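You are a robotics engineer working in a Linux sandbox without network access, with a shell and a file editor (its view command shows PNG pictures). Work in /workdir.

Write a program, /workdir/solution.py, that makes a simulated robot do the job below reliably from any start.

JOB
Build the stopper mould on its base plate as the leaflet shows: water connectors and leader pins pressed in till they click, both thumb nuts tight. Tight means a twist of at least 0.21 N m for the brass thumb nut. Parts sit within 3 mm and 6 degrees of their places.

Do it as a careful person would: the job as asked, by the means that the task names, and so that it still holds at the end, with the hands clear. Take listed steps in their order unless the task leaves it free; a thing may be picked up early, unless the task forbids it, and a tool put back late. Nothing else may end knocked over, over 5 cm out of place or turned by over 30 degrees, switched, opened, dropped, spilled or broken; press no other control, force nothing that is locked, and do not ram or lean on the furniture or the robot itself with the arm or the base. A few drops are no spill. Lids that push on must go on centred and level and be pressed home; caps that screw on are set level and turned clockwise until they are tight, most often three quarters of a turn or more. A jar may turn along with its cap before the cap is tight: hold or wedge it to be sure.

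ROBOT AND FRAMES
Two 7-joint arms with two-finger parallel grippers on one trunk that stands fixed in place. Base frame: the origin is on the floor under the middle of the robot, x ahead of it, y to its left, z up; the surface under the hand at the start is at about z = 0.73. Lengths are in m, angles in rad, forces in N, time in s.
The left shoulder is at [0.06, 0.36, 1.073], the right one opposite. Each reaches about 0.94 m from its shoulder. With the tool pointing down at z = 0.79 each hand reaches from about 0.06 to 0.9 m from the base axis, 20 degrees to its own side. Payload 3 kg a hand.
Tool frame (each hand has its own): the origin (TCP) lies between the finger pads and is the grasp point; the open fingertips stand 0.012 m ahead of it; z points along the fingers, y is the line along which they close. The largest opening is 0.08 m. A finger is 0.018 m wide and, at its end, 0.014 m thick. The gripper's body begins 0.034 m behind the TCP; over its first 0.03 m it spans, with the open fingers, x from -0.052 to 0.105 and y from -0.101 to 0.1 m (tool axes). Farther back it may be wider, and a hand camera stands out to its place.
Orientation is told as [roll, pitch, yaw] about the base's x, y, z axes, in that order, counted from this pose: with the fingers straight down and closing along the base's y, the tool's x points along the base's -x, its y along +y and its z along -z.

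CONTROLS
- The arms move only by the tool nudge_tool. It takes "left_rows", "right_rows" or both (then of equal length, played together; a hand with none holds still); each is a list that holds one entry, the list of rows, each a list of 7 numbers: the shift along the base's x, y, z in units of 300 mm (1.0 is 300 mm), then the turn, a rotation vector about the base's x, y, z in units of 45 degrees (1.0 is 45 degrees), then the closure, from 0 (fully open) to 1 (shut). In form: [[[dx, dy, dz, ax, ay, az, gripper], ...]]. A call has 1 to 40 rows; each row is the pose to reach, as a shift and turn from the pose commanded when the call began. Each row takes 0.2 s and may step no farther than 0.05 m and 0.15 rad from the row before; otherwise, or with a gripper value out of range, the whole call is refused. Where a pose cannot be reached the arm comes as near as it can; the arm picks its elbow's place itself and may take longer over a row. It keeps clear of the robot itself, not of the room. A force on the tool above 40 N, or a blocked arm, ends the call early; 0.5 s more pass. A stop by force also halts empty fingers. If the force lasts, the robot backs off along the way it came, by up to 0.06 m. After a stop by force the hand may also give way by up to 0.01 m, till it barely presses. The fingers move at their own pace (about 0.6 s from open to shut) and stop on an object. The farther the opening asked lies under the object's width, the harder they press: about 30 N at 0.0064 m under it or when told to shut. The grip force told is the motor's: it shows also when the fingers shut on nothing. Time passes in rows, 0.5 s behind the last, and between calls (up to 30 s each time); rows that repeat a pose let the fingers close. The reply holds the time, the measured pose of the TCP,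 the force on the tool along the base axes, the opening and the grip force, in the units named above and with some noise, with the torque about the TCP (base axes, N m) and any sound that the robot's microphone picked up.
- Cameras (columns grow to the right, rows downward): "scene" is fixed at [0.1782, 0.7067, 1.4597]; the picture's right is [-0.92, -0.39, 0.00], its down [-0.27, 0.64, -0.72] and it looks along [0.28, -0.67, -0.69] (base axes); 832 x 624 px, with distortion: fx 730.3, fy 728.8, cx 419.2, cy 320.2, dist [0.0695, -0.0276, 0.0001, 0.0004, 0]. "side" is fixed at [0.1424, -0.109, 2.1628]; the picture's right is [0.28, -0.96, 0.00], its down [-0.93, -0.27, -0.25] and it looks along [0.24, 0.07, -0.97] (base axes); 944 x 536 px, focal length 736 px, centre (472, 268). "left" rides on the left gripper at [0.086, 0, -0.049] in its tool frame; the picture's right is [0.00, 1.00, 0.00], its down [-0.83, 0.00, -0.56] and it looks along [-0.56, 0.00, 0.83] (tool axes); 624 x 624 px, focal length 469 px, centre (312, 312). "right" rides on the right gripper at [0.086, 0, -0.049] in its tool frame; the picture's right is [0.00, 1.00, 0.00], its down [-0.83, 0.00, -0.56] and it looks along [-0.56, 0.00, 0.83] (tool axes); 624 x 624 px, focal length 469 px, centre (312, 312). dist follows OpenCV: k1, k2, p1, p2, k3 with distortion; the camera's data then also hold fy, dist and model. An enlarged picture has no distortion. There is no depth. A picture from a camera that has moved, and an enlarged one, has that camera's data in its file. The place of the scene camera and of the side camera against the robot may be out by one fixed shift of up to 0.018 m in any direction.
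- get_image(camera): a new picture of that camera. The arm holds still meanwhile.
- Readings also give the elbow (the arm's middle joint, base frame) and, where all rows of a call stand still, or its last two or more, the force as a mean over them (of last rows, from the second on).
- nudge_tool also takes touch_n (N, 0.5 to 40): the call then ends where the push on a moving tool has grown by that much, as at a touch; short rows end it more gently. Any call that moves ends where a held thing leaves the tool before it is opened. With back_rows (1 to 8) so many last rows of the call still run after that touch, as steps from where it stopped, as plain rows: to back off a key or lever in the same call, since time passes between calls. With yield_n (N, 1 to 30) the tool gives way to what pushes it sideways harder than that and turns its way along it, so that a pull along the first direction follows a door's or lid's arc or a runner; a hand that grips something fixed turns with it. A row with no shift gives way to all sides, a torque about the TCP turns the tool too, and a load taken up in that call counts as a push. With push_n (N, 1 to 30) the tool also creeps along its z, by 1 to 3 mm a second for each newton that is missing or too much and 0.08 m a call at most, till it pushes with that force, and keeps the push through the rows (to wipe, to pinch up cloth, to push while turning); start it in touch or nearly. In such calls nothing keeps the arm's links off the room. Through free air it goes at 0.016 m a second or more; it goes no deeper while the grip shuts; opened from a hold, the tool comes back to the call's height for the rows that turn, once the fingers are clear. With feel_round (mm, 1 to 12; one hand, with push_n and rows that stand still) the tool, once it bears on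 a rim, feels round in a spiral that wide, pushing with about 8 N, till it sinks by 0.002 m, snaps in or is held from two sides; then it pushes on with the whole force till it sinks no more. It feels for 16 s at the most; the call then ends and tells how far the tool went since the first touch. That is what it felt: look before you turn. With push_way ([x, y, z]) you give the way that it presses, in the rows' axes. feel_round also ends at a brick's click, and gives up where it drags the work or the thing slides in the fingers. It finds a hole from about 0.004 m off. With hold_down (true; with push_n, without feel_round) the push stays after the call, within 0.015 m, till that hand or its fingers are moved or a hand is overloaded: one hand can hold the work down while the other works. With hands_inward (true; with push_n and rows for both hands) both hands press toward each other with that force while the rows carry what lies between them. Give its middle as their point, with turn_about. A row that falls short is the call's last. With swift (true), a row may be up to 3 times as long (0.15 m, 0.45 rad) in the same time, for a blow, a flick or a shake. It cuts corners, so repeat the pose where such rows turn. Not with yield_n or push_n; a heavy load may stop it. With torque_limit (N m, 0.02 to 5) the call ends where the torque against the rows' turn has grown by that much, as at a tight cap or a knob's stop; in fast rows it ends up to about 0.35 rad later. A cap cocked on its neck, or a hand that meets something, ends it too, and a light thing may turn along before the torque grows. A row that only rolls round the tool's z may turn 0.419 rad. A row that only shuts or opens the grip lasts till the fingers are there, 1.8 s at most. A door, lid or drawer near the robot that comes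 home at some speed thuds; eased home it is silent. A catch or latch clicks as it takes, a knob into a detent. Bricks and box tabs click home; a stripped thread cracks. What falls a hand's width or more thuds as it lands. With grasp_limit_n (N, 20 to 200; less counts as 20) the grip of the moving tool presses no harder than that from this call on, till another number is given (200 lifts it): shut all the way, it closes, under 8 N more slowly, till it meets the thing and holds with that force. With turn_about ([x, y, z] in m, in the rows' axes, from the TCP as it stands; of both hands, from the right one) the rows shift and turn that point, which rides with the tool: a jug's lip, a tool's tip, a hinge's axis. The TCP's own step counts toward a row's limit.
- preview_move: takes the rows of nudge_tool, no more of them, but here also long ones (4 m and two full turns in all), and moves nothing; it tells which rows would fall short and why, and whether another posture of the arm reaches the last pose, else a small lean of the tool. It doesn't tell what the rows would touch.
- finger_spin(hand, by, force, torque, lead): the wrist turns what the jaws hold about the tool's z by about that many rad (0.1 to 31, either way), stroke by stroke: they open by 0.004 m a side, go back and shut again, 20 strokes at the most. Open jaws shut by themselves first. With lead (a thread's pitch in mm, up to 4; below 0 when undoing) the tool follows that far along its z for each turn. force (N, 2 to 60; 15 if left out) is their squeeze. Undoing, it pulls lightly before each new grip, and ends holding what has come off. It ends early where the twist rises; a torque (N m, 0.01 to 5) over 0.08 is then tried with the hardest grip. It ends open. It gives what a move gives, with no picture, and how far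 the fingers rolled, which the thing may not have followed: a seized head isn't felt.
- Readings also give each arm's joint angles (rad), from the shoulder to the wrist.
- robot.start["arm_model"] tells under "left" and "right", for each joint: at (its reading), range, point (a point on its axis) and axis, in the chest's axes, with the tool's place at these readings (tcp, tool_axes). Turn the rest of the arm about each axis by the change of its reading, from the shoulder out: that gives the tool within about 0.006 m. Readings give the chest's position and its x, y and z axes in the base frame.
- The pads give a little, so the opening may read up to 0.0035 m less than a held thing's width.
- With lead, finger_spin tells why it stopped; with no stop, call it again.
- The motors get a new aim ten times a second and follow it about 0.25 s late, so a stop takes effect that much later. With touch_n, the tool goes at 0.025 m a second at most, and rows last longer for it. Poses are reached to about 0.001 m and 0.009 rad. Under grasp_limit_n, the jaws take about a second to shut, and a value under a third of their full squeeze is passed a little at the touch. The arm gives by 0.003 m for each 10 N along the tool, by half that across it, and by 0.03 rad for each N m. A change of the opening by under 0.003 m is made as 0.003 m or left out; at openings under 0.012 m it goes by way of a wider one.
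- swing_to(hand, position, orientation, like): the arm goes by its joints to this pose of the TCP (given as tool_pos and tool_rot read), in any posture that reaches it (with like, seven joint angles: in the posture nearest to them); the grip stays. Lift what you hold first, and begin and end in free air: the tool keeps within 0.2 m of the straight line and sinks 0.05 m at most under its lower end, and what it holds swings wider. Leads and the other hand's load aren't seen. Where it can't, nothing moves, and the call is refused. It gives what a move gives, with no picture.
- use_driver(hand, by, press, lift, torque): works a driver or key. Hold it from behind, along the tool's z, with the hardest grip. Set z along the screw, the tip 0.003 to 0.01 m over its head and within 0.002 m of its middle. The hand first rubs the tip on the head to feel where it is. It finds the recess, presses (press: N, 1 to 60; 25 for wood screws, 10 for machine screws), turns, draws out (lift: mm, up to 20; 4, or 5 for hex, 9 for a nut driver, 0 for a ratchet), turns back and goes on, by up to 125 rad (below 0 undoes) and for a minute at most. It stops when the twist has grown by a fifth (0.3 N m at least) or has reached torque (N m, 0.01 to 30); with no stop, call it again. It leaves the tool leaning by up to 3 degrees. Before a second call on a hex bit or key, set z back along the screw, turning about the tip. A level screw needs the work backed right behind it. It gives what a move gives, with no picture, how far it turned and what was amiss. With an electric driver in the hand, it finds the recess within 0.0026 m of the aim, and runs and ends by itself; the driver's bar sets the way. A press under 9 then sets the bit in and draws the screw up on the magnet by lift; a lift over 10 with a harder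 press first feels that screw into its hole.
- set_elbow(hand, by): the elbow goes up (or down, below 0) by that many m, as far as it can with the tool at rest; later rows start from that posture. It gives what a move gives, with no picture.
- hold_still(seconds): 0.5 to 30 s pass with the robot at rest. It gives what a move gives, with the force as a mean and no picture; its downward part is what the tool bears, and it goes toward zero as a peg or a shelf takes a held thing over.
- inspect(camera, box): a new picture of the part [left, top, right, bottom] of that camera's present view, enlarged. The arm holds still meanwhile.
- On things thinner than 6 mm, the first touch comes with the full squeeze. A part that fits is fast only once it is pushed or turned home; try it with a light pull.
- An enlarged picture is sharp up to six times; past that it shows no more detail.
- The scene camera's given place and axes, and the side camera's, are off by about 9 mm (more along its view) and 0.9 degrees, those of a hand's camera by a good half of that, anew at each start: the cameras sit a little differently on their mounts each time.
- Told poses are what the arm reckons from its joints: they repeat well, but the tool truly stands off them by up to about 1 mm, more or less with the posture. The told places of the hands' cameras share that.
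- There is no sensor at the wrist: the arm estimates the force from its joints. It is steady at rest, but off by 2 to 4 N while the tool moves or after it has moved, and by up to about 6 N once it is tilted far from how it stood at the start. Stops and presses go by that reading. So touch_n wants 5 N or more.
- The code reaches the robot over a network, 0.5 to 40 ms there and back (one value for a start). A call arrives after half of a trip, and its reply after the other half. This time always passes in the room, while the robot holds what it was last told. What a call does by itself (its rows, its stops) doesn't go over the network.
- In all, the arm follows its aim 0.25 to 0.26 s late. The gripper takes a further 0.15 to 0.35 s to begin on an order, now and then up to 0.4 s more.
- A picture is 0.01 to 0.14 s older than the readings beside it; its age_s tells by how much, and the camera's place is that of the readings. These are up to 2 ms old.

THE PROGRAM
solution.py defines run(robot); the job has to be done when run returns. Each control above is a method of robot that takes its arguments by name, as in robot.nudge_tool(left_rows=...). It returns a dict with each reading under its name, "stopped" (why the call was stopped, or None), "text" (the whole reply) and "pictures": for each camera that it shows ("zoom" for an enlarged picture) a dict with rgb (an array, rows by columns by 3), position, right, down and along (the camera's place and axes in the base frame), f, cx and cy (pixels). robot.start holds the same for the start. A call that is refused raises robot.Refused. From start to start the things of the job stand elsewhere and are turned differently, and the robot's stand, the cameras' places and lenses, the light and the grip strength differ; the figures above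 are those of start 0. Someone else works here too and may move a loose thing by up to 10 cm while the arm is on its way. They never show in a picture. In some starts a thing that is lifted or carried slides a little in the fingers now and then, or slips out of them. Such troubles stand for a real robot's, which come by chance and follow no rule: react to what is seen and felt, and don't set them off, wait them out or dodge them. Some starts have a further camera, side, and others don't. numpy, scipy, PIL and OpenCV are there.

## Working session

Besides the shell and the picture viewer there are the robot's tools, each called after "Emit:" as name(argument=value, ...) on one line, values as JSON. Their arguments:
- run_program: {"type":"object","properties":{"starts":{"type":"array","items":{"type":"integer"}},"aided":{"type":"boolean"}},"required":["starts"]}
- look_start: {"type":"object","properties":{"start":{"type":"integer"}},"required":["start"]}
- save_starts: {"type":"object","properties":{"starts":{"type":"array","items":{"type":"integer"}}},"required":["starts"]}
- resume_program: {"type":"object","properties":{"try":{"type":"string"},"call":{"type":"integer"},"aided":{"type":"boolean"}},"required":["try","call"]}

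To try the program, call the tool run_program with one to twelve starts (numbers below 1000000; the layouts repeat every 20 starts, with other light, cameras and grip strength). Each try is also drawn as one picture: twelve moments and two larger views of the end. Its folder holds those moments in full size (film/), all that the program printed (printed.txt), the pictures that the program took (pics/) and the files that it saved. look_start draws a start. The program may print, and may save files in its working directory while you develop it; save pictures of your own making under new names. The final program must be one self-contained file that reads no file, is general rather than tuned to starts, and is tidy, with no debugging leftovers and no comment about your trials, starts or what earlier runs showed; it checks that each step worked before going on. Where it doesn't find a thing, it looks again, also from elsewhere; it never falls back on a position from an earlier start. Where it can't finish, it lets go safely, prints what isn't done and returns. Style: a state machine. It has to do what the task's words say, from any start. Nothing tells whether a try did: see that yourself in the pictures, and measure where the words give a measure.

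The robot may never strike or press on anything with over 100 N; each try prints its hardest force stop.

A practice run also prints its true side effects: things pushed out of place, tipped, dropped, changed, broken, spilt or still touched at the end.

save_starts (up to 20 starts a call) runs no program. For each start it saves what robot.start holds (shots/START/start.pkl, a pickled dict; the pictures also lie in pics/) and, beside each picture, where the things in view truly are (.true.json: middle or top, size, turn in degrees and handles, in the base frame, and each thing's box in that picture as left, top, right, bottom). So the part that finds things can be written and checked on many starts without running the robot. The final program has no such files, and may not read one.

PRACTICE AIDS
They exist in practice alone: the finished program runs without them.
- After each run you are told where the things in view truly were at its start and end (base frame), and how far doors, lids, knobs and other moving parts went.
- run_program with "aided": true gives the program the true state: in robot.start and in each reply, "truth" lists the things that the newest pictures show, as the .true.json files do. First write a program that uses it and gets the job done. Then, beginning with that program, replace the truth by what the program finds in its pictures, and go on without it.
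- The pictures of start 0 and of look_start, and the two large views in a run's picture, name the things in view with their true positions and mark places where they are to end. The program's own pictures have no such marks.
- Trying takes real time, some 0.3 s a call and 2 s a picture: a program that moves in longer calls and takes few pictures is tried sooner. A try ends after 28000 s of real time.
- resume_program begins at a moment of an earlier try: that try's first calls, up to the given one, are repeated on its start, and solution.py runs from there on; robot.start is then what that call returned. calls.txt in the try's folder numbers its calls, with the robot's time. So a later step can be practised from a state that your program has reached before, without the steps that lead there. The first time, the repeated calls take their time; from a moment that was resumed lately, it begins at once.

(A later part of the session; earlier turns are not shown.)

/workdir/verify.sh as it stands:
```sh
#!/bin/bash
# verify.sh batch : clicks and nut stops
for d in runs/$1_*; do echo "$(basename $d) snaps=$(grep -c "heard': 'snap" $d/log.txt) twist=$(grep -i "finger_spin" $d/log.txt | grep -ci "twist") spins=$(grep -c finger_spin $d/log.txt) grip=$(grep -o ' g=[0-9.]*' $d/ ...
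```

Emit:
run_program(starts=[60,61,63,64,65,66,67,68,69,70])

```text
start 60: the program ran to its end; ended at 1765 s after 759 calls; force stops 0; side effects: none; picture: runs/034_start60/film.png
truly, at the start (base frame, m): black ejector plate middle [0.411, 0.214, 0.737], turned -102.0 degrees; red retainer plate middle [0.511, 0.266, 0.735], turned -90.0 degrees; silver core plate middle [0.603, 0.326, 0.739], turned 97.0 degrees; blue clamp plate middle [0.7, 0.269, 0.735], turned -94.0 degrees; ejector pin middle [0.69, -0.167, 0.779], turned -90.0 degrees; copper core middle [0.482, -0.194, 0.747], turned -138.0 degrees; ejector pin middle [0.69, -0.212, 0.779], turned -90.0 degrees; copper core middle [0.769, -0.179, 0.747], turned -7.0 degrees; ejector pin middle [0.69, -0.257, 0.779], turned -90.0 degrees; copper core middle [0.542, -0.253, 0.747], turned 136.0 degrees; yellow return spring middle [0.417, -0.396, 0.742], turned 70.0 degrees; green riser block middle [0.468, 0.401, 0.755], turned 135.0 degrees; yellow return spring middle [0.392, -0.17, 0.742], turned 40.0 degrees; green riser block middle [0.434, 0.104, 0.755], turned 79.0 degrees; black leader pin middle [0.678, 0.073, 0.738], turned 95.0 degrees; brass thumb nut middle [0.642, -0.406, 0.744], turned -106.0 degrees
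truly, at the end (base frame, m): black ejector plate middle [0.56, 0.01, 0.753], turned -90.0 degrees; red retainer plate middle [0.56, 0.01, 0.765], turned -90.0 degrees; silver core plate middle [0.56, 0.01, 0.805], turned 90.0 degrees; blue clamp plate middle [0.56, 0.01, 0.819], turned -90.0 degrees; ejector pin middle [0.56, 0.01, 0.798], turned -71.0 degrees; copper core middle [0.56, 0.036, 0.825], turned -111.0 degrees; ejector pin middle [0.56, 0.036, 0.798], turned -48.0 degrees; copper core middle [0.561, -0.016, 0.825], turned 23.0 degrees; ejector pin middle [0.56, -0.016, 0.798], turned -46.0 degrees; copper core middle [0.561, 0.01, 0.825], turned 165.0 degrees; yellow return spring middle [0.56, -0.041, 0.783], turned 100.0 degrees; green riser block middle [0.56, -0.076, 0.771], turned 90.0 degrees; yellow return spring middle [0.56, 0.06, 0.783], turned 75.0 degrees; green riser block middle [0.56, 0.096, 0.771], turned 90.0 degrees; black leader pin middle [0.56, -0.04, 0.821], turned 27.0 degrees; brass thumb nut middle [0.56, -0.076, 0.838], turned -153.0 degrees
#115 take: the right hand was held up (stopped in row 6 (right hand): the held thing left the tool; the commanded pose is now the measured one)
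#145 hand_over: the left arm could not swing (it found no way there; nothing moved)
#146 set_aside: there is no room to set the blue connector down
#184 set_aside: the right hand was held up (stopped in row 4 (right hand): the held thing left the tool; the commanded pose is now the measured one)
#301 take: the right hand does not hold the ejector pin as it should
#367 take: the left hand was held up (stopped in row 8 (left hand): the held thing left the tool; the commanded pose is now the measured one)
#455 carry_over: the left hand was held up (stopped in row 5 (left hand): the held thing left the tool; the commanded pose is now the measured one)
#759 The mould is built.

start 61: the program ran to its end; ended at 514 s after 346 calls; force stops 0; side effects: none; picture: runs/034_start61/film.png
truly, at the start (base frame, m): black ejector plate middle [0.255, 0.207, 0.737], turned 71.0 degrees; red retainer plate middle [0.354, 0.262, 0.735], turned -91.0 degrees; silver core plate middle [0.46, 0.313, 0.739], turned -106.0 degrees; blue clamp plate middle [0.58, 0.425, 0.735], turned 86.0 degrees; ejector pin middle [0.54, -0.117, 0.779], turned -90.0 degrees; copper core middle [0.231, -0.339, 0.747], turned 76.0 degrees; ejector pin middle [0.54, -0.162, 0.779], turned -90.0 degrees; copper core middle [0.304, -0.227, 0.747], turned -152.0 degrees; ejector pin middle [0.54, -0.207, 0.779], turned -90.0 degrees; copper core middle [0.346, -0.145, 0.747], turned 137.0 degrees; yellow return spring middle [0.559, 0.166, 0.742], turned -134.0 degrees; green riser block middle [0.423, 0.503, 0.755], turned -124.0 degrees; yellow return spring middle [0.59, -0.115, 0.742], turned 113.0 degrees; green riser block middle [0.309, 0.467, 0.755], turned 119.0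 degrees; black leader pin middle [0.388, -0.232, 0.738], turned 117.0 degrees; brass thumb nut middle [0.252, -0.144, 0.744], turned 103.0 degrees
truly, at the end (base frame, m): black ejector plate middle [0.255, 0.207, 0.737], turned 71.0 degrees; red retainer plate middle [0.354, 0.262, 0.735], turned -91.0 degrees; silver core plate middle [0.46, 0.313, 0.739], turned -106.0 degrees; blue clamp plate middle [0.58, 0.425, 0.735], turned 86.0 degrees; ejector pin middle [0.54, -0.117, 0.779], turned -90.0 degrees; copper core middle [0.231, -0.339, 0.747], turned 76.0 degrees; ejector pin middle [0.54, -0.162, 0.779], turned -90.0 degrees; copper core middle [0.304, -0.227, 0.747], turned -152.0 degrees; ejector pin middle [0.54, -0.207, 0.779], turned -90.0 degrees; copper core middle [0.346, -0.145, 0.747], turned 137.0 degrees; yellow return spring middle [0.559, 0.166, 0.742], turned -134.0 degrees; green riser block middle [0.423, 0.503, 0.755], turned -124.0 degrees; yellow return spring middle [0.59, -0.115, 0.742], turned 113.0 degrees; green riser block middle [0.309, 0.467, 0.755], turned 119.0 degrees; black leader pin middle [0.388, -0.232, 0.738], turned 117.0 degrees; brass thumb nut middle [0.252, -0.144, 0.744], turned 103.0 degrees
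#77 the right arm could not swing (it found no way there; nothing moved)
#148 the right arm could not swing (it found no way there; nothing moved)
#196 take: the left arm could not swing (it found no way there; nothing moved)
#214 take: the left hand does not hold the red connector as it should
#241 take: the left arm could not swing (it found no way there; nothing moved)
#254 take: the left arm could not swing (it found no way there; nothing moved)
#267 take: the left arm could not swing (it found no way there; nothing moved)
#280 take: the left arm could not swing (it found no way there; nothing moved)
#293 take: the left arm could not swing (it found no way there; nothing moved)
#306 take: the left arm could not swing (it found no way there; nothing moved)
#319 take: the left arm could not swing (it found no way there; nothing moved)
#332 take: the left arm could not swing (it found no way there; nothing moved)
#345 take: the left arm could not swing (it found no way there; nothing moved)
#346 Not done: red connector, black ejector plate, ejector pin, ejector pin, ejector pin, red retainer plate, return spring, return spring, riser block, ri

start 63: the program ran to its end; ended at 1415 s after 594 calls; force stops 0; side effects: none; picture: runs/034_start63/film.png
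truly, at the start (base frame, m): black ejector plate middle [0.384, 0.329, 0.737], turned -92.0 degrees; red retainer plate middle [0.481, 0.297, 0.735], turned 105.0 degrees; silver core plate middle [0.576, 0.347, 0.739], turned -86.0 degrees; blue clamp plate middle [0.736, 0.406, 0.735], turned -93.0 degrees; ejector pin middle [0.64, -0.117, 0.779], turned -90.0 degrees; copper core middle [0.402, -0.049, 0.747], turned -162.0 degrees; ejector pin middle [0.64, -0.162, 0.779], turned -90.0 degrees; copper core middle [0.678, -0.232, 0.747], turned 46.0 degrees; ejector pin middle [0.64, -0.207, 0.779], turned -90.0 degrees; copper core middle [0.413, -0.124, 0.747], turned -166.0 degrees; yellow return spring middle [0.617, 0.165, 0.742], turned 94.0 degrees; green riser block middle [0.445, 0.456, 0.755], turned -108.0 degrees; yellow return spring middle [0.379, 0.004, 0.742], turned -170.0 degrees; green riser block middle [0.374, 0.127, 0.755], turned 6.0 degrees; black leader pin middle [0.362, -0.342, 0.738], turned -175.0 degrees; brass thumb nut middle [0.662, 0.065, 0.744], turned -167.0 degrees
truly, at the end (base frame, m): black ejector plate middle [0.51, 0.06, 0.753], turned -90.0 degrees; red retainer plate middle [0.51, 0.06, 0.765], turned 90.0 degrees; silver core plate middle [0.51, 0.06, 0.805], turned -90.0 degrees; blue clamp plate middle [0.51, 0.06, 0.819], turned -90.0 degrees; ejector pin middle [0.51, 0.06, 0.798], turned -70.0 degrees; copper core middle [0.51, 0.034, 0.825], turned -112.0 degrees; ejector pin middle [0.51, 0.086, 0.798], turned -70.0 degrees; copper core middle [0.51, 0.06, 0.825], turned 136.0 degrees; ejector pin middle [0.51, 0.034, 0.798], turned -72.0 degrees; copper core middle [0.51, 0.086, 0.825], turned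 -137.0 degrees; yellow return spring middle [0.51, 0.11, 0.782], turned 44.0 degrees; green riser block middle [0.51, -0.026, 0.771], turned -90.0 degrees; yellow return spring middle [0.51, 0.01, 0.782], turned -180.0 degrees; green riser block middle [0.51, 0.146, 0.771], turned -91.0 degrees; black leader pin middle [0.51, 0.01, 0.821], turned 90.0 degrees; brass thumb nut middle [0.51, -0.026, 0.838], turned -123.0 degrees
#111 take: the blue connector is not where it was
#594 The mould is built.

start 64: the program ran to its end; ended at 1432 s after 602 calls; force stops 0; side effects: none; picture: runs/034_start64/film.png
truly, at the start (base frame, m): black ejector plate middle [0.311, 0.232, 0.737], turned 84.0 degrees; red retainer plate middle [0.41, 0.332, 0.735], turned -90.0 degrees; silver core plate middle [0.495, 0.363, 0.739], turned -87.0 degrees; blue clamp plate middle [0.594, 0.316, 0.735], turned 98.0 degrees; ejector pin middle [0.59, -0.067, 0.779], turned -90.0 degrees; copper core middle [0.451, -0.115, 0.747], turned -13.0 degrees; ejector pin middle [0.59, -0.112, 0.779], turned -90.0 degrees; copper core middle [0.449, -0.059, 0.747], turned -80.0 degrees; ejector pin middle [0.59, -0.157, 0.779], turned -90.0 degrees; copper core middle [0.396, -0.17, 0.747], turned 33.0 degrees; yellow return spring middle [0.285, 0.046, 0.742], turned 127.0 degrees; green riser block middle [0.336, 0.413, 0.755], turned 18.0 degrees; yellow return spring middle [0.29, -0.255, 0.742], turned 107.0 degrees; green riser block middle [0.44, 0.528, 0.755], turned -123.0 degrees; black leader pin middle [0.361, -0.118, 0.738], turned 20.0 degrees; brass thumb nut middle [0.397, -0.267, 0.744], turned -2.0 degrees
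truly, at the end (base frame, m): black ejector plate middle [0.46, 0.11, 0.753], turned 90.0 degrees; red retainer plate middle [0.46, 0.11, 0.765], turned -90.0 degrees; silver core plate middle [0.46, 0.11, 0.805], turned -90.0 degrees; blue clamp plate middle [0.46, 0.11, 0.819], turned 90.0 degrees; ejector pin middle [0.46, 0.136, 0.798], turned -50.0 degrees; copper core middle [0.46, 0.11, 0.825], turned 40.0 degrees; ejector pin middle [0.46, 0.11, 0.798], turned -71.0 degrees; copper core middle [0.461, 0.136, 0.825], turned -30.0 degrees; ejector pin middle [0.46, 0.084, 0.798], turned -71.0 degrees; copper core middle [0.461, 0.084, 0.825], turned 112.0 degrees; yellow return spring middle [0.46, 0.059, 0.783], turned 96.0 degrees; green riser block middle [0.459, 0.024, 0.771], turned -90.0 degrees; yellow return spring middle [0.461, 0.159, 0.783], turned -180.0 degrees; green riser block middle [0.46, 0.195, 0.771], turned -91.0 degrees; black leader pin middle [0.46, 0.16, 0.822], turned -82.0 degrees; brass thumb nut middle [0.46, 0.196, 0.838], turned 26.0 degrees
#460 take: the left hand was held up (stopped in row 7 (left hand): the held thing left the tool; the commanded pose is now the measured one)
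#602 The mould is built.

start 65: the program ran to its end; ended at 1387 s after 596 calls; force stops 0; side effects: none; picture: runs/034_start65/film.png
truly, at the start (base frame, m): black ejector plate middle [0.461, 0.254, 0.737], turned -84.0 degrees; red retainer plate middle [0.75, 0.07, 0.735], turned 38.0 degrees; silver core plate middle [0.65, 0.324, 0.739], turned -90.0 degrees; blue clamp plate middle [0.732, 0.349, 0.735], turned -88.0 degrees; ejector pin middle [0.74, -0.117, 0.779], turned -90.0 degrees; copper core middle [0.435, -0.02, 0.747], turned -144.0 degrees; ejector pin middle [0.74, -0.162, 0.779], turned -90.0 degrees; copper core middle [0.455, 0.081, 0.747], turned 71.0 degrees; ejector pin middle [0.74, -0.207, 0.779], turned -90.0 degrees; copper core middle [0.512, -0.174, 0.747], turned 79.0 degrees; yellow return spring middle [0.697, -0.069, 0.742], turned -57.0 degrees; green riser block middle [0.552, 0.529, 0.755], turned 82.0 degrees; yellow return spring middle [0.48, -0.104, 0.742], turned 48.0 degrees; green riser block middle [0.52, 0.383, 0.755], turned 16.0 degrees; black leader pin middle [0.577, -0.334, 0.738], turned 150.0 degrees; brass thumb nut middle [0.563, -0.124, 0.744], turned -122.0 degrees
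truly, at the end (base frame, m): black ejector plate middle [0.61, 0.06, 0.753], turned -90.0 degrees; red retainer plate middle [0.61, 0.06, 0.765], turned 89.0 degrees; silver core plate middle [0.611, 0.06, 0.805], turned -90.0 degrees; blue clamp plate middle [0.611, 0.06, 0.819], turned -90.0 degrees; ejector pin middle [0.61, 0.034, 0.798], turned -71.0 degrees; copper core middle [0.61, 0.06, 0.825], turned -114.0 degrees; ejector pin middle [0.61, 0.086, 0.798], turned -70.0 degrees; copper core middle [0.61, 0.086, 0.825], turned 85.0 degrees; ejector pin middle [0.61, 0.06, 0.798], turned -48.0 degrees; copper core middle [0.611, 0.034, 0.825], turned 111.0 degrees; yellow return spring middle [0.61, 0.01, 0.783], turned -66.0 degrees; green riser block middle [0.61, -0.026, 0.771], turned 89.0 degrees; yellow return spring middle [0.61, 0.11, 0.783], turned 78.0 degrees; green riser block middle [0.61, 0.146, 0.771], turned -90.0 degrees; black leader pin middle [0.611, 0.01, 0.821], turned -111.0 degrees; brass thumb nut middle [0.61, 0.146, 0.838], turned -134.0 degrees
#596 The mould is built.

start 66: the program ran to its end; ended at 1711 s after 760 calls; force stops 0; side effects: none; picture: runs/034_start66/film.png
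truly, at the start (base frame, m): black ejector plate middle [0.416, 0.281, 0.737], turned -94.0 degrees; red retainer plate middle [0.51, 0.23, 0.735], turned -91.0 degrees; silver core plate middle [0.588, 0.271, 0.739], turned -88.0 degrees; blue clamp plate middle [0.777, 0.353, 0.735], turned 153.0 degrees; ejector pin middle [0.69, -0.167, 0.779], turned -90.0 degrees; copper core middle [0.442, -0.057, 0.747], turned -145.0 degrees; ejector pin middle [0.69, -0.212, 0.779], turned -90.0 degrees; copper core middle [0.649, -0.436, 0.747], turned 158.0 degrees; ejector pin middle [0.69, -0.257, 0.779], turned -90.0 degrees; copper core middle [0.728, 0.024, 0.747], turned -17.0 degrees; yellow return spring middle [0.656, -0.048, 0.742], turned -97.0 degrees; green riser block middle [0.43, 0.059, 0.755], turned -137.0 degrees; yellow return spring middle [0.454, -0.346, 0.742], turned -72.0 degrees; green riser block middle [0.42, 0.416, 0.755], turned -63.0 degrees; black leader pin middle [0.762, -0.247, 0.738], turned 114.0 degrees; brass thumb nut middle [0.456, -0.157, 0.744], turned -47.0 degrees
truly, at the end (base frame, m): black ejector plate middle [0.56, 0.01, 0.753], turned -90.0 degrees; red retainer plate middle [0.56, 0.01, 0.765], turned -90.0 degrees; silver core plate middle [0.56, 0.01, 0.805], turned -90.0 degrees; blue clamp plate middle [0.56, 0.011, 0.819], turned 90.0 degrees; ejector pin middle [0.56, 0.01, 0.798], turned -71.0 degrees; copper core middle [0.56, 0.036, 0.825], turned -73.0 degrees; ejector pin middle [0.56, 0.036, 0.798], turned -49.0 degrees; copper core middle [0.56, 0.01, 0.825], turned -156.0 degrees; ejector pin middle [0.56, -0.016, 0.798], turned -49.0 degrees; copper core middle [0.56, -0.016, 0.825], turned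 54.0 degrees; yellow return spring middle [0.56, 0.06, 0.783], turned -147.0 degrees; green riser block middle [0.561, 0.096, 0.771], turned -90.0 degrees; yellow return spring middle [0.56, -0.039, 0.783], turned -62.0 degrees; green riser block middle [0.561, -0.076, 0.771], turned -90.0 degrees; black leader pin middle [0.56, -0.04, 0.821], turned 89.0 degrees; brass thumb nut middle [0.56, 0.096, 0.838], turned -37.0 degrees
#131 carry_over: the right arm's swing was cut short (stopped (right hand): the held thing left the tool; the commanded pose is now the measured one)
#394 take: the left hand was held up (stopped in row 7 (left hand): the held thing left the tool; the commanded pose is now the measured one)
#422 carry_over: the right hand was held up (stopped in row 5 (right hand): the held thing left the tool; the commanded pose is now the measured one)
#639 take: the left hand was held up (stopped in row 7 (left hand): the held thing left the tool; the commanded pose is now the measured one)
#660 take: the left hand was held up (stopped in row 13 (left hand): the force on the tool changed by as much as was asked; the commanded pose now lies on 
#760 The mould is built.

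start 67: the program ran to its end; ended at 1488 s after 639 calls; force stops 0; side effects: none; picture: runs/034_start67/film.png
truly, at the start (base frame, m): black ejector plate middle [0.465, 0.219, 0.737], turned -95.0 degrees; red retainer plate middle [0.569, 0.237, 0.735], turned -102.0 degrees; silver core plate middle [0.753, 0.316, 0.739], turned -3.0 degrees; blue clamp plate middle [0.695, 0.471, 0.735], turned 170.0 degrees; ejector pin middle [0.74, -0.167, 0.779], turned -90.0 degrees; copper core middle [0.577, -0.189, 0.747], turned -115.0 degrees; ejector pin middle [0.74, -0.212, 0.779], turned -90.0 degrees; copper core middle [0.454, -0.107, 0.747], turned -48.0 degrees; ejector pin middle [0.74, -0.257, 0.779], turned -90.0 degrees; copper core middle [0.478, -0.263, 0.747], turned 120.0 degrees; yellow return spring middle [0.461, -0.043, 0.742], turned -142.0 degrees; green riser block middle [0.461, 0.342, 0.755], turned 110.0 degrees; yellow return spring middle [0.546, -0.25, 0.742], turned -40.0 degrees; green riser block middle [0.74, 0.016, 0.755], turned 153.0 degrees; black leader pin middle [0.63, -0.43, 0.738], turned 87.0 degrees; brass thumb nut middle [0.772, -0.382, 0.744], turned -7.0 degrees
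truly, at the end (base frame, m): black ejector plate middle [0.61, 0.01, 0.753], turned -90.0 degrees; red retainer plate middle [0.61, 0.01, 0.765], turned -90.0 degrees; silver core plate middle [0.61, 0.01, 0.805], turned -90.0 degrees; blue clamp plate middle [0.61, 0.01, 0.819], turned 90.0 degrees; ejector pin middle [0.61, -0.016, 0.798], turned -90.0 degrees; copper core middle [0.61, 0.01, 0.825], turned -85.0 degrees; ejector pin middle [0.61, 0.036, 0.798], turned -49.0 degrees; copper core middle [0.61, 0.036, 0.825], turned -17.0 degrees; ejector pin middle [0.61, 0.01, 0.798], turned -48.0 degrees; copper core middle [0.61, -0.016, 0.825], turned 136.0 degrees; green riser block middle [0.61, -0.076, 0.771], turned 90.0 degrees; yellow return spring middle [0.61, -0.04, 0.783], turned -30.0 degrees; green riser block middle [0.61, 0.096, 0.771], turned 90.0 degrees; black leader pin middle [0.61, -0.04, 0.821], turned -93.0 degrees; brass thumb nut middle [0.61, 0.096, 0.838], turned 25.0 degrees; black leader pin middle [0.61, 0.06, 0.821], turned -63.0 degrees
#564 lr:0.84 pr:0.80 tn:0.96 tn:0.96 bcp:1.03
#639 The mould is built.

start 68: the program ran to its end; ended at 1817 s after 736 calls; force stops 0; side effects: none; picture: runs/034_start68/film.png
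truly, at the start (base frame, m): black ejector plate middle [0.312, 0.23, 0.737], turned 92.0 degrees; red retainer plate middle [0.411, 0.298, 0.735], turned -88.0 degrees; silver core plate middle [0.524, 0.328, 0.739], turned -85.0 degrees; blue clamp plate middle [0.616, 0.287, 0.735], turned 88.0 degrees; ejector pin middle [0.59, -0.117, 0.779], turned -90.0 degrees; copper core middle [0.569, 0.101, 0.747], turned -108.0 degrees; ejector pin middle [0.59, -0.162, 0.779], turned -90.0 degrees; copper core middle [0.339, -0.058, 0.747], turned 146.0 degrees; ejector pin middle [0.59, -0.207, 0.779], turned -90.0 degrees; copper core middle [0.384, -0.117, 0.747], turned 123.0 degrees; yellow return spring middle [0.599, 0.023, 0.742], turned 55.0 degrees; green riser block middle [0.324, 0.424, 0.755], turned -157.0 degrees; yellow return spring middle [0.387, -0.212, 0.742], turned -86.0 degrees; green riser block middle [0.417, 0.42, 0.755], turned -170.0 degrees; black leader pin middle [0.452, -0.276, 0.738], turned -81.0 degrees; brass thumb nut middle [0.72, -0.154, 0.744], turned 137.0 degrees
truly, at the end (base frame, m): black ejector plate middle [0.46, 0.06, 0.753], turned 90.0 degrees; red retainer plate middle [0.46, 0.06, 0.765], turned -90.0 degrees; silver core plate middle [0.46, 0.061, 0.805], turned -90.0 degrees; blue clamp plate middle [0.46, 0.06, 0.819], turned 90.0 degrees; ejector pin middle [0.46, 0.034, 0.798], turned 101.0 degrees; copper core middle [0.46, 0.086, 0.825], turned -178.0 degrees; ejector pin middle [0.46, 0.06, 0.798], turned -70.0 degrees; copper core middle [0.461, 0.034, 0.825], turned 176.0 degrees; ejector pin middle [0.46, 0.086, 0.798], turned -70.0 degrees; copper core middle [0.461, 0.06, 0.825], turned 112.0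 degrees; yellow return spring middle [0.46, 0.11, 0.783], turned 167.0 degrees; green riser block middle [0.459, -0.026, 0.771], turned 90.0 degrees; yellow return spring middle [0.46, 0.01, 0.783], turned -55.0 degrees; green riser block middle [0.46, 0.146, 0.771], turned 90.0 degrees; black leader pin middle [0.46, 0.111, 0.821], turned 92.0 degrees; brass thumb nut middle [0.46, 0.146, 0.838], turned 166.0 degrees
#182 set_aside: the left hand was held up (stopped in row 5 (left hand): the held thing left the tool; the commanded pose is now the measured one)
#287 carry_over: the right hand does not hold the ejector pin as it should
#296 check: the ejector pin is not at its place
#389 take: the right hand was held up (stopped in row 7 (right hand): the held thing left the tool; the commanded pose is now the measured one)
#657 lr:0.82 pr:0.79 tn:0.96 tn:0.96 bcp:1.01
#736 The mould is built.

start 69: the program ran to its end; ended at 1452 s after 624 calls; force stops 0; side effects: none; picture: runs/034_start69/film.png
truly, at the start (base frame, m): black ejector plate middle [0.738, 0.522, 0.737], turned -165.0 degrees; red retainer plate middle [0.443, 0.418, 0.735], turned -123.0 degrees; silver core plate middle [0.595, 0.422, 0.739], turned -89.0 degrees; blue clamp plate middle [0.69, 0.307, 0.735], turned -103.0 degrees; ejector pin middle [0.69, -0.017, 0.779], turned -90.0 degrees; copper core middle [0.438, 0.017, 0.747], turned 91.0 degrees; ejector pin middle [0.69, -0.062, 0.779], turned -90.0 degrees; copper core middle [0.549, -0.252, 0.747], turned 91.0 degrees; ejector pin middle [0.69, -0.107, 0.779], turned -90.0 degrees; copper core middle [0.518, -0.096, 0.747], turned 104.0 degrees; yellow return spring middle [0.661, 0.07, 0.742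], turned 124.0 degrees; green riser block middle [0.411, 0.566, 0.755], turned 150.0 degrees; yellow return spring middle [0.387, 0.161, 0.742], turned -7.0 degrees; green riser block middle [0.545, 0.603, 0.755], turned -36.0 degrees; black leader pin middle [0.509, -0.198, 0.738], turned -6.0 degrees; brass thumb nut middle [0.486, -0.151, 0.744], turned -116.0 degrees
truly, at the end (base frame, m): black ejector plate middle [0.56, 0.16, 0.753], turned 90.0 degrees; red retainer plate middle [0.56, 0.16, 0.765], turned 90.0 degrees; silver core plate middle [0.56, 0.16, 0.805], turned -90.0 degrees; blue clamp plate middle [0.56, 0.16, 0.819], turned -90.0 degrees; ejector pin middle [0.56, 0.16, 0.798], turned -89.0 degrees; copper core middle [0.56, 0.186, 0.825], turned 122.0 degrees; ejector pin middle [0.56, 0.134, 0.798], turned -71.0 degrees; copper core middle [0.56, 0.134, 0.825], turned 102.0 degrees; ejector pin middle [0.56, 0.186, 0.798], turned -71.0 degrees; copper core middle [0.56, 0.16, 0.825], turned 133.0 degrees; yellow return spring middle [0.56, 0.21, 0.783], turned 111.0 degrees; green riser block middle [0.56, 0.074, 0.771], turned 90.0 degrees; yellow return spring middle [0.56, 0.11, 0.783], turned -17.0 degrees; green riser block middle [0.56, 0.245, 0.771], turned -90.0 degrees; black leader pin middle [0.56, 0.11, 0.821], turned -72.0 degrees; brass thumb nut middle [0.56, 0.246, 0.838], turned -86.0 degrees
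#624 The mould is built.

start 70: the program ran to its end; ended at 1550 s after 654 calls; force stops 0; side effects: none; picture: runs/034_start70/film.png
truly, at the start (base frame, m): black ejector plate middle [0.259, 0.19, 0.737], turned -91.0 degrees; red retainer plate middle [0.343, 0.252, 0.735], turned -91.0 degrees; silver core plate middle [0.467, 0.281, 0.739], turned -89.0 degrees; blue clamp plate middle [0.551, 0.283, 0.735], turned -84.0 degrees; ejector pin middle [0.54, -0.167, 0.779], turned -90.0 degrees; copper core middle [0.546, -0.357, 0.747], turned 124.0 degrees; ejector pin middle [0.54, -0.212, 0.779], turned -90.0 degrees; copper core middle [0.242, -0.14, 0.747], turned 53.0 degrees; ejector pin middle [0.54, -0.257, 0.779], turned -90.0 degrees; copper core middle [0.328, -0.205, 0.747], turned -69.0 degrees; yellow return spring middle [0.237, 0.025, 0.742], turned -26.0 degrees; green riser block middle [0.233, 0.301, 0.755], turned -68.0 degrees; yellow return spring middle [0.289, -0.041, 0.742], turned -155.0 degrees; green riser block middle [0.353, 0.383, 0.755], turned -101.0 degrees; black leader pin middle [0.429, -0.228, 0.738], turned 76.0 degrees; brass thumb nut middle [0.339, -0.266, 0.744], turned -124.0 degrees
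truly, at the end (base frame, m): black ejector plate middle [0.41, 0.01, 0.753], turned -90.0 degrees; red retainer plate middle [0.41, 0.01, 0.765], turned -90.0 degrees; silver core plate middle [0.41, 0.01, 0.805], turned -90.0 degrees; blue clamp plate middle [0.41, 0.011, 0.819], turned -90.0 degrees; ejector pin middle [0.41, 0.01, 0.798], turned -70.0 degrees; copper core middle [0.41, 0.01, 0.825], turned 174.0 degrees; ejector pin middle [0.41, 0.036, 0.798], turned -70.0 degrees; copper core middle [0.41, -0.015, 0.825], turned 83.0 degrees; ejector pin middle [0.41, -0.016, 0.798], turned -49.0 degrees; copper core middle [0.41, 0.037, 0.825], turned -60.0 degrees; yellow return spring middle [0.41, -0.04, 0.783], turned -55.0 degrees; green riser block middle [0.41, -0.076, 0.771], turned -90.0 degrees; yellow return spring middle [0.41, 0.06, 0.783], turned -104.0 degrees; green riser block middle [0.41, 0.096, 0.771], turned -91.0 degrees; black leader pin middle [0.41, 0.06, 0.821], turned -53.0 degrees; brass thumb nut middle [0.41, 0.096, 0.838], turned -114.0 degrees
#331 take: the right arm could not swing (it found no way there; nothing moved)
#654 The mould is built.
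```

```bash
cd /workdir && bash verify.sh 034; cat runs/034_start61/log.txt | cut -c1-220 | head -150
```

```text
034_start60 snaps=4 twist=4 spins=10 grip=30.7 heard:  4 snap 2 thud 
034_start61 snaps=1 twist=0 spins=0 grip=42.2 heard:  1 snap 
034_start63 snaps=4 twist=4 spins=10 grip=45.6 heard:  4 snap 
034_start64 snaps=4 twist=4 spins=9 grip=24.6 heard:  4 snap 
034_start65 snaps=4 twist=4 spins=9 grip=32.7 heard:  4 snap 
034_start66 snaps=4 twist=4 spins=8 grip=26.7 heard:  4 snap 1 thud 
034_start67 snaps=4 twist=4 spins=9 grip=30.6 heard:  4 snap 
034_start68 snaps=4 twist=4 spins=11 grip=23.6 heard:  4 snap 2 thud 
034_start69 snaps=4 twist=4 spins=10 grip=27.8 heard:  4 snap 
034_start70 snaps=4 twist=4 spins=9 grip=37.8 heard:  4 snap 
  - #0 locate_base
  - #28 survey
  - #61 examine
    #66 exam: thumb nut lead 0.90 score 0.96 at [ 251.18 -146.23  743.23] rise 1.00 moved [ 0.55 -0.55  0.  ]
    #70 exam: thumb nut lead 0.90 score 0.94 at [ 500.09 -198.73  743.23] rise 1.00 moved [0.3  0.19 0.  ]
    #74 exam: copper core lead 0.87 score 0.90 at [ 344.94 -146.5   746.23] rise 1.00 moved [ 0.41 -0.12  0.  ]
the right arm could not swing (it found no way there; nothing moved)
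    #81 exam: copper core lead 0.86 score 0.58 at [ 230.27 -340.71  746.23] rise 1.00 moved [ 0.35 -0.63  0.  ]
    #86 exam: return spring lead 0.83 score 0.96 at [557.81 165.62 741.48] rise 1.00 moved [-0.19  0.05  0.  ]
    #91 exam: copper core lead 0.80 score 0.92 at [ 302.66 -228.47  746.23] rise 1.00 moved [ 0.2  -0.62  0.  ]
    #95 exam: return spring lead 0.77 score 0.95 at [ 588.86 -115.05  741.48] rise 1.00 moved [0.07 0.49 0.  ]
    #99 exam: blue connector lead 0.74 score 0.88 at [267.16  18.46 738.03] rise 0.00 moved [ 0.42 -0.22  0.  ]
    #103 exam: leader pin lead 0.70 score 0.82 at [499.01 -21.32 737.23] rise 0.00 moved [0.28 0.65 0.  ]
    #107 exam: leader pin lead 0.69 score 0.81 at [ 387.25 -232.93  737.23] rise 0.00 moved [-0.    0.23  0.  ]
    #111 exam: red connector lead 0.68 score 0.85 at [ 270.78 -281.28  738.03] rise 0.00 moved [ 0.39 -0.41  0.  ]
base [409.    59.49 745.23] 90.0311684576721 clutter 11231
bep:0.93 rb:0.91 rb:0.87 rrp:0.86 bcp:0.84 scp:0.84 lr:0.82 pr:0.81 ep:0.80 ep:0.80 ep:0.74 tn:0.96 tn:0.94 cc:0.90 rs:0.96 cc:0.92 rs:0.95 bc:0.88 lp:0.82 lp:0.81 rc:0.85
  - #111 survey
  - #144 examine
the right arm could not swing (it found no way there; nothing moved)
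    #154 exam: copper core lead 0.76 score 0.79 at [ 230.06 -340.27  746.23] rise 1.00 moved [0.01 0.14 0.  ]
base [409.    59.49 745.23] 90.0311684576721 clutter 11231
bep:0.93 rb:0.91 rb:0.87 rrp:0.86 bcp:0.84 scp:0.84 lr:0.82 pr:0.81 ep:0.80 ep:0.80 ep:0.74 tn:0.96 tn:0.94 cc:0.90 rs:0.96 cc:0.92 rs:0.95 bc:0.88 lp:0.82 lp:0.81 rc:0.85 cc:0.79
== #154 take 0 blue connector left>right aside=False
    #158 take: score 0.95 edges 0.95 moved [-0.78  0.61  0.  ] turn 0.3
    #160 t=215 nudge_tool left {'touch_n': 8} z=0.7435 F=[2.3, -1.1, -1.0] w=0.026 g=0.0  
    #161 t=216 nudge_tool left {} z=0.7435 F=[2.2, -1.2, -1.1] w=0.0165 g=42.1  
    #164 t=220 nudge_tool left {'touch_n': 20} z=0.7793 F=[-0.8, -1.3, -1.2] w=0.0165 g=42.2  
  - #164 hand_over
    #170 held: near 0.70 far 0.70 [0.85 1.3 ] shift [0.66 0.49 0.22] turn 1.3
    #172 t=232 nudge_tool right {'touch_n': 8} z=1.0187 F=[3.0, 1.1, 0.5] w=0.0212 g=0.1  
    #173 t=234 nudge_tool right {} z=1.0186 F=[3.6, 0.9, 0.5] w=0.0076 g=41.9  
    #174 t=235 nudge_tool left {} z=1.0092 F=[-2.2, -3.9, 0.6] w=0.0295 g=0.1  
  - #175 carry_over
    #178 t=249 nudge_tool right {'touch_n': 8} z=0.8014 F=[0.7, 0.4, 1.2] w=0.0076 g=41.9  
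  - #178 insert
    #179 held: near 0.73 far 0.75 [1. 0.] shift [0.69 0.47 0.56] turn 0.4
    #180 t=251 nudge_tool right {'touch_n': 10} z=0.8026 F=[0.8, 0.5, 1.1] w=0.0076 g=41.8  
    #181 t=253 nudge_tool right {'touch_n': 10} z=0.7851 F=[0.3, -1.6, 5.3] w=0.0076 g=42.0  
    short 8.4
  - #181 press
    press [-0.1  0.2 -2.3] F=[-0.8 -1.5  7.4]
    press [-0.3  0.2 -2.8] F=[ 0.8 -1.4  9. ]
    press [-0.2 -0.3 -3.8] F=[ 0.4 -1.1 12.8]
    press [-0.2 -0.3 -4.5] F=[-0.2 -1.8 15.6]
    #186 t=260 nudge_tool right {} z=0.7769 F=[-0.8, -1.7, 14.1] w=0.0076 g=41.5  {'heard': 'snap'}
    press [-0.1  0.  -8.2] F=[-0.8 -1.7 14.1]
    press [-0.1  0.  -8.2] F=[-1.8 -3.8 19.3]
  - #188 let_go
    #189 t=264 nudge_tool right {} z=0.7769 F=[1.0, 0.1, 1.3] w=0.0166 g=0.0  
  - #190 check
    #191 check: score 0.87 shift [ 0.   -0.09  0.11] tilt 0.2 base [ 0.16 -0.29  0.22]
== #191 take 1 red connector left>right aside=False
take: the left arm could not swing (it found no way there; nothing moved)
  - #196 recover
  - #198 check_pins
  - #198 search
  - #207 examine
base [409.    59.49 745.23] 90.0311684576721 clutter 11231
bep:0.93 rb:0.91 rb:0.87 rrp:0.86 bcp:0.84 scp:0.84 lr:0.82 pr:0.81 ep:0.80 ep:0.80 ep:0.74 tn:0.96 tn:0.94 cc:0.90 rs:0.96 cc:0.92 rs:0.95 lp:0.82 lp:0.81 rc:0.85 cc:0.79
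== #207 take 1 red connector left>right aside=False
    #210 t=302 nudge_tool left {'touch_n': 10} z=0.8157 F=[-1.1, -4.1, 1.9] w=0.046 g=0.0  
    #211 take: score 0.90 edges 0.90 moved [-0.47  1.87  0.  ] turn 0.2
    #213 t=307 nudge_tool left {'touch_n': 8} z=0.7459 F=[-1.4, -2.6, -0.3] w=0.026 g=0.0  
    #214 t=308 nudge_tool left {} z=0.7459 F=[-1.4, -2.7, -0.4] w=0.0 g=32.8  
take: the left hand does not hold the red connector as it should
  - #214 recover
    #215 t=309 nudge_tool left {} z=0.7459 F=[-1.4, -2.7, -0.4] w=0.008 g=0.0  
  - #216 check_pins
  - #216 search
  - #225 examine
    #231 exam: red connector lead 1.00 score 0.00 at [ 280.98 -243.06  738.03] rise 0.00 moved [10.68 36.35 -0.  ]
    #237 exam: red connector lead 0.69 score 0.88 at [ 286.38 -352.73  738.03] rise 0.00 moved [0.18 0.05 0.  ]
base [409.    59.49 745.23] 90.0311684576721 clutter 11231
bep:0.93 rb:0.91 rb:0.87 rrp:0.86 bcp:0.84 scp:0.84 lr:0.82 pr:0.81 ep:0.80 ep:0.80 ep:0.74 tn:0.96 tn:0.94 cc:0.90 rs:0.96 cc:0.92 rs:0.95 lp:0.82 lp:0.81 cc:0.79 rc:0.88
== #237 take 1 red connector left>right aside=False
take: the left arm could not swing (it found no way there; nothing moved)
  - #241 recover
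  - #243 check_pins
  - #243 search
  - #250 examine
base [409.    59.49 745.23] 90.0311684576721 clutter 11231
bep:0.93 rb:0.91 rb:0.87 rrp:0.86 bcp:0.84 scp:0.84 lr:0.82 pr:0.81 ep:0.80 ep:0.80 ep:0.74 tn:0.96 tn:0.94 cc:0.90 rs:0.96 cc:0.92 rs:0.95 lp:0.82 lp:0.81 cc:0.79 rc:0.88
== #250 take 1 red connector left>right aside=False
take: the left arm could not swing (it found no way there; nothing moved)
  - #254 recover
  - #256 check_pins
  - #256 search
  - #263 examine
base [409.    59.49 745.23] 90.0311684576721 clutter 11231
bep:0.93 rb:0.91 rb:0.87 rrp:0.86 bcp:0.84 scp:0.84 lr:0.82 pr:0.81 ep:0.80 ep:0.80 ep:0.74 tn:0.96 tn:0.94 cc:0.90 rs:0.96 cc:0.92 rs:0.95 lp:0.82 lp:0.81 cc:0.79 rc:0.88
== #263 take 1 red connector left>right aside=False
take: the left arm could not swing (it found no way there; nothing moved)
  - #267 recover
  - #269 check_pins
  - #269 search
  - #276 examine
base [409.    59.49 745.23] 90.0311684576721 clutter 11231
bep:0.93 rb:0.91 rb:0.87 rrp:0.86 bcp:0.84 scp:0.84 lr:0.82 pr:0.81 ep:0.80 ep:0.80 ep:0.74 tn:0.96 tn:0.94 cc:0.90 rs:0.96 cc:0.92 rs:0.95 lp:0.82 lp:0.81 cc:0.79 rc:0.88
== #276 take 1 red connector left>right aside=False
take: the left arm could not swing (it found no way there; nothing moved)
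  - #280 recover
  - #282 check_pins
  - #282 search
  - #289 examine
base [409.    59.49 745.23] 90.0311684576721 clutter 11231
bep:0.93 rb:0.91 rb:0.87 rrp:0.86 bcp:0.84 scp:0.84 lr:0.82 pr:0.81 ep:0.80 ep:0.80 ep:0.74 tn:0.96 tn:0.94 cc:0.90 rs:0.96 cc:0.92 rs:0.95 lp:0.82 lp:0.81 cc:0.79 rc:0.88
== #289 take 1 red connector left>right aside=False
take: the left arm could not swing (it found no way there; nothing moved)
  - #293 recover
  - #295 check_pins
  - #295 search
  - #302 examine
base [409.    59.49 745.23] 90.0311684576721 clutter 11231
bep:0.93 rb:0.91 rb:0.87 rrp:0.86 bcp:0.84 scp:0.84 lr:0.82 pr:0.81 ep:0.80 ep:0.80 ep:0.74 tn:0.96 tn:0.94 cc:0.90 rs:0.96 cc:0.92 rs:0.95 lp:0.82 lp:0.81 cc:0.79 rc:0.88
== #302 take 1 red connector left>right aside=False
take: the left arm could not swing (it found no way there; nothing moved)
  - #306 recover
  - #308 check_pins
  - #308 search
  - #315 examine
base [409.    59.49 745.23] 90.0311684576721 clutter 11231
bep:0.93 rb:0.91 rb:0.87 rrp:0.86 bcp:0.84 scp:0.84 lr:0.82 pr:0.81 ep:0.80 ep:0.80 ep:0.74 tn:0.96 tn:0.94 cc:0.90 rs:0.96 cc:0.92 rs:0.95 lp:0.82 lp:0.81 cc:0.79 rc:0.88
== #315 take 1 red connector left>right aside=False
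take: the left arm could not swing (it found no way there; nothing moved)
  - #319 recover
  - #321 check_pins
  - #321 search
  - #328 examine
base [409.    59.49 745.23] 90.0311684576721 clutter 11231
bep:0.93 rb:0.91 rb:0.87 rrp:0.86 bcp:0.84 scp:0.84 lr:0.82 pr:0.81 ep:0.80 ep:0.80 ep:0.74 tn:0.96 tn:0.94 cc:0.90 rs:0.96 cc:0.92 rs:0.95 lp:0.82 lp:0.81 cc:0.79 rc:0.88
== #328 take 1 red connector left>right aside=False
take: the left arm could not swing (it found no way there; nothing moved)
  - #332 recover
  - #334 check_pins
  - #334 search
  - #341 examine
base [409.    59.49 745.23] 90.0311684576721 clutter 11231
bep:0.93 rb:0.91 rb:0.87 rrp:0.86 bcp:0.84 scp:0.84 lr:0.82 pr:0.81 ep:0.80 ep:0.80 ep:0.74 tn:0.96 tn:0.94 cc:0.90 rs:0.96 cc:0.92 rs:0.95 lp:0.82 lp:0.81 cc:0.79 rc:0.88
== #341 take 1 red connector left>right aside=False
take: the left arm could not swing (it found no way there; nothing moved)
  - #345 recover
  - #345 finish
Not done: red connector, black ejector plate, ejector pin, ejector pin, ejector pin, red retainer plate, return spring, return spring, riser block, riser block, silver core plate, leader pin, leader pin, copper core, cop
```

```bash
cd /workdir && cat src/e_hand.py src/kin.py
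```

```text
# ---------------------------------------------------------------- hands

CAMERA = pose(rotation(Y * -34.26 * DEG) @ rotation(Z * 90 * DEG), (0.0859, 0, -0.0485))
WIDEST = 0.08
FINGERTIP = 12 * MM
FINGER = Block((23, 27, 47))
BODY_BOXES = np.array([[(-21, -102, -50), (21, 102, -34)], [(-32, -103, -115), (32, 103, -44)],
                       [(-53, -18, -115), (-27, 18, -47)], [(75, -14, -90), (114, 14, -49)],
                       [(32, -14, -115), (85, 14, -72)], [(-60, -60, -300), (60, 60, -108)]]) * MM
FINGER_BOXES = np.array([[(-9, 0, 5), (9, 15, 12)], [(-9.5, 0, -5), (9.5, 18, 5)],
                         [(-10, 0, -18), (10, 22, -5)], [(-11, 0, -34), (11, 27, -18)]]) * MM


class Trouble(Exception):
    """A step did not go as it should."""


def hand_boxes(opening):
    """The hand as boxes in the tool's frame, each given by two opposite corners."""
    finger = FINGER_BOXES + Y * opening / 2
    return np.vstack([BODY_BOXES, finger, finger * [1, -1, 1]])


def lowest_corners(tool, opening):
    """The heights of the lowest corner of the hand's body, and of its fingers."""
    heights = tool[2, 3] + (hand_boxes(opening) * tool[2, :3]).min(axis=1).sum(axis=1)
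    return np.array([heights[:len(BODY_BOXES)].min(), heights[len(BODY_BOXES):].min()])


def raised(frame, height):
    return shift(z=max(height - frame[2, 3], 0)) @ frame


def camera_at(place, yaw, lean):
    """The tool's pose that brings its camera to a place."""
    tool = tool_down((0, 0, 0), yaw, lean)
    return shift(*place - (tool @ CAMERA)[:3, 3]) @ tool


def looking_at(target, distance, yaw, lean):
    """The tool's pose whose camera faces a target from a distance."""
    return camera_at(target - distance * (tool_down((0, 0, 0), yaw, lean) @ CAMERA)[:3, 2], yaw, lean)


class Hand:
    """One arm with its gripper and camera. 'aim' is the pose last commanded, 'tool' the measured one."""

    def __init__(self, robot, side):
        self.robot, self.side = robot, side
        self.sign = 1 if side == "left" else -1
        self.arm = Kinematics(robot.start["arm_model"][side], np.array(robot.start["chest position"]))
        self.home = tool_down((0.40, 0.62 * self.sign, 1.1))
        self.mount, self.white = pose(), None
        self.note(robot.start)
        self.aim, self.opening = self.tool, WIDEST

    def note(self, reply):
        def reading(name):
            return np.array(reply[f"{self.side}_{name}"])

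        self.reply = reply
        self.tool = pose(Rotation.from_euler("xyz", reading("tool_rot")).as_matrix(), reading("tool_pos")) @ DOWNWARD
        self.joints, self.force, self.width = reading("joint angles"), reading("force"), float(reading("grip_width"))

    def heard(self, *sounds):
        return any(sound in str(self.reply.get("heard")) for sound in sounds)

    def arrive(self, reply, goal):
        """Takes in the reply to a move and tells whether it got there."""
        self.note(reply)
        distance, angle = gap(self.tool, goal)
        self.aim = self.tool if reply["stopped"] else goal
        return not reply["stopped"] and distance < 4 * MM and angle < 0.06

    def glide(self, goal, stride=0.04, pause=0, **options):
        """Moves straight to a pose, by rows of a given length."""
        distance, angle = gap(goal, self.aim)
        count = int(min(np.ceil(max(distance / stride, angle / 0.12, 1)), 40 - pause))
        move = np.r_[(goal[:3, 3] - self.aim[:3, 3]) / 0.3,
                     rotation_vector(goal[:3, :3] @ self.aim[:3, :3].T) / (np.pi / 4)]
        rows = [[*(move * min(row / count, 1)).tolist(), float(1 - self.opening / WIDEST)]
                for row in range(1, count + pause + 1)]
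        return self.arrive(self.robot.nudge_tool(**{f"{self.side}_rows": [rows]}, **options), goal)

    def move(self, goal, **options):
        """Moves through free air, where the tool stands just as it is commanded."""
        for _ in range(2):
            if self.glide(goal, **options):
                return
            self.aim = self.tool
            if self.reply["stopped"]:
                break
        raise Trouble(f"the {self.side} hand was held up ({self.reply['stopped'] or 'out of reach'})")

    def ease(self):
        """Takes the load off the tool by commanding it to where it is."""
        if gap(self.aim, self.tool)[0] > MM:
            self.glide(self.tool, stride=5 * MM)

    def back_off(self, way):
        """Draws away from a contact."""
        self.ease()
        self.glide(shift(*way) @ self.aim, stride=0.01)
        self.aim = self.tool

    def grip(self, opening):
        self.opening = min(opening, WIDEST)
        self.glide(self.aim, pause=1)

    def withdraw(self):
        """Eases the fingers off whatever they touch and draws them back."""
        if gap(self.aim, self.home)[0] > 0.01:
            self.grip(max(self.opening, self.width + 0.008))
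            self.back_off(-0.07 * self.tool[:3, 2])

    def twirl(self, angle, force, torque, pitch):
        """Screws on what lies between the fingers, and returns how far they rolled."""
        self.note(self.robot.finger_spin(hand=self.side, by=float(angle), force=force, torque=torque, lead=pitch / MM))
        self.aim, self.opening = self.tool, self.width
        return self.reply["fingers rolled"]

    def swing(self, goal, posture=None, retry=True):
        """Goes to a pose by the joints, through free air; where that is refused, straight for half of the way."""
        posture = self.arm.solve(goal) if posture is None else self.arm.follow(goal, posture)
        if posture is None:
            raise Trouble(f"the {self.side} arm has no posture for a pose")
        orientation = Rotation.from_matrix((goal @ DOWNWARD)[:3, :3]).as_euler("xyz")
        try:
            reply = self.robot.swing_to(hand=self.side, position=goal[:3, 3].tolist(),
                                        orientation=orientation.tolist(), like=posture.tolist())
        except self.robot.Refused as refusal:
            if not retry:
                raise Trouble(f"the {self.side} arm could not swing ({refusal})") from refusal
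            halfway = self.arm.forward((self.joints + posture) / 2)[0]
            self.move(pose(halfway[:3, :3], (self.aim[:3, 3] + goal[:3, 3]) / 2))
            self.swing(goal, posture, retry=False)
            return
        if not self.arrive(reply, goal):
            self.aim = self.tool
            raise Trouble(f"the {self.side} arm's swing was cut short ({reply['stopped']})")

    def picture(self, target=None, radius=None):
        """A picture as it comes, enlarged around a target if one is given."""
        if target is None:
            return self.robot.get_image(camera=self.side)["pictures"][self.side]
        local = carry(inverse(self.tool @ CAMERA @ self.mount), target)
        half = np.clip(469 * radius / local[2], 60, 311)
        middle = np.clip(312 + 469 * local[:2] / local[2], half, 624 - half)
        box = np.r_[middle - half, middle + half].astype(int).tolist()
        return self.robot.inspect(camera=self.side, box=box)["pictures"]["zoom"]

    def look(self, target=None, radius=None):
        picture = self.picture(target, radius)
        if self.white is None:
            pixels = picture["rgb"][:450].reshape(-1, 3) + 1.0
            self.white = np.median(pixels / pixels.mean(axis=1, keepdims=True), axis=0)
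        fingers = [(FINGER, self.tool @ shift(0, side * (self.width / 2 + FINGER.half[1] + MM), -34 * MM))
                   for side in (1, -1)]
        return View(picture, self.mount, self.white, fingers)

class Kinematics:
    """One arm's joints, from the model that the robot tells."""

    EASY = np.array([0.3, 0.2, 0.0, 2.0, 0.0, 1.2, -0.8])
    STIFFNESS = np.array([0.25, 0.1, 1.0, 0.1, 0.3, 0.15, 0.05])
    MARGIN = 0.08

    def __init__(self, model, chest):
        self.zero = np.array(model["at"])
        self.low, self.high = np.array(model["range"]).T
        self.points = np.array(model["point"]) + chest
        self.axes = unit(np.array(model["axis"]))
        turn = Rotation.from_matrix(np.array(model["tool_axes"]).T).as_matrix()
        self.tool = pose(turn, np.array(model["tcp"]) + chest)

    def forward(self, joints):
        """The tool's pose, and each joint's point and axis."""
        turn, place = np.eye(3), np.zeros(3)
        points, axes = np.zeros((7, 3)), np.zeros((7, 3))
        for i, angle in enumerate(joints - self.zero):
            points[i], axes[i] = turn @ self.points[i] + place, turn @ self.axes[i]
            turn = turn @ rotation(self.axes[i] * angle)
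            place = points[i] - turn @ self.points[i]
        return pose(turn, place) @ self.tool, points, axes

    def follow(self, goal, joints, relax=0.0):
        """Joint angles near the given ones that reach the goal, or None."""
        low, high = self.low + self.MARGIN, self.high - self.MARGIN
        joints = np.clip(joints, low, high)
        for step in range(40):
            tool, points, axes = self.forward(joints)
            error = np.r_[goal[:3, 3] - tool[:3, 3],
                          0.3 * cv2.Rodrigues(goal[:3, :3] @ tool[:3, :3].T)[0][:, 0]]
            pull = relax * self.STIFFNESS * (self.EASY - joints) * (step < 20)
            if np.linalg.norm(error) < 3e-4 and not pull.any():
                return joints
            jacobian = np.vstack([np.cross(axes, tool[:3, 3] - points).T, 0.3 * axes.T])
            free = np.ones(7)
            for _ in range(2):
                active = jacobian * free
                change = pull * free + active.T @ np.linalg.solve(
                    active @ active.T + 2e-4 * np.eye(6), error - active @ pull)
                free = free * ((joints + change > low) & (joints + change < high))
                if free.all():
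                    break
            joints = np.clip(joints + change * min(1, 0.5 / (np.abs(change).max() + 1e-9)), low, high)
        return None

    def strain(self, joints):
        """How far a posture is from an easy one, and how near the joints' ends."""
        room = np.minimum(joints - self.low, self.high - joints)
        return (self.STIFFNESS @ (joints - self.EASY) ** 2
                + 8 * np.sum(np.maximum(0.4 - room, 0) ** 2) + 3 * max(0.9 - joints[3], 0))

    def room(self, joints, cloud):
        """How far the forearm and the wrist keep from a cloud of points."""
        _, points, axes = self.forward(joints)
        forearm = points[4] + np.outer((0, 0.2, 0.4), points[3] - points[4])
        balls = (forearm[:, None] + np.outer((-0.07, 0, 0.07), axes[5])).reshape(-1, 3)
        cloud = cloud[cloud[:, 2] > balls[:, 2].min() - 0.08]
        return np.linalg.norm(cloud[:, None] - balls, axis=2).min(initial=1) - 0.06

    def solve(self, goal):
        """The easiest posture that reaches the goal, or None."""
        offset = goal[:2, 3] - self.points[0, :2]
        swing = np.arctan2(offset[1], offset[0]) * self.axes[0, 2]
        found = []
        for forearm in (0.0,) if goal[2, 2] < -0.9 else (0.0, 1.2, -1.2):
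            seed = np.array([swing, 0.3, 0.0, 2.0, forearm, 1.2, -0.8])
            tool, _, axes = self.forward(seed)
            rest = tool[:3, :3].T @ align(goal[:3, 2], tool[:3, 2]) @ goal[:3, 0]
            seed[6] += np.arctan2(rest[1], rest[0]) * np.sign(axes[6] @ tool[:3, 2])
            for relax in (0.5, 0.0):
                joints = self.follow(goal, seed, relax)
                if joints is not None:
                    found.append(joints)
                    break
        return min(found, key=self.strain, default=None)
```

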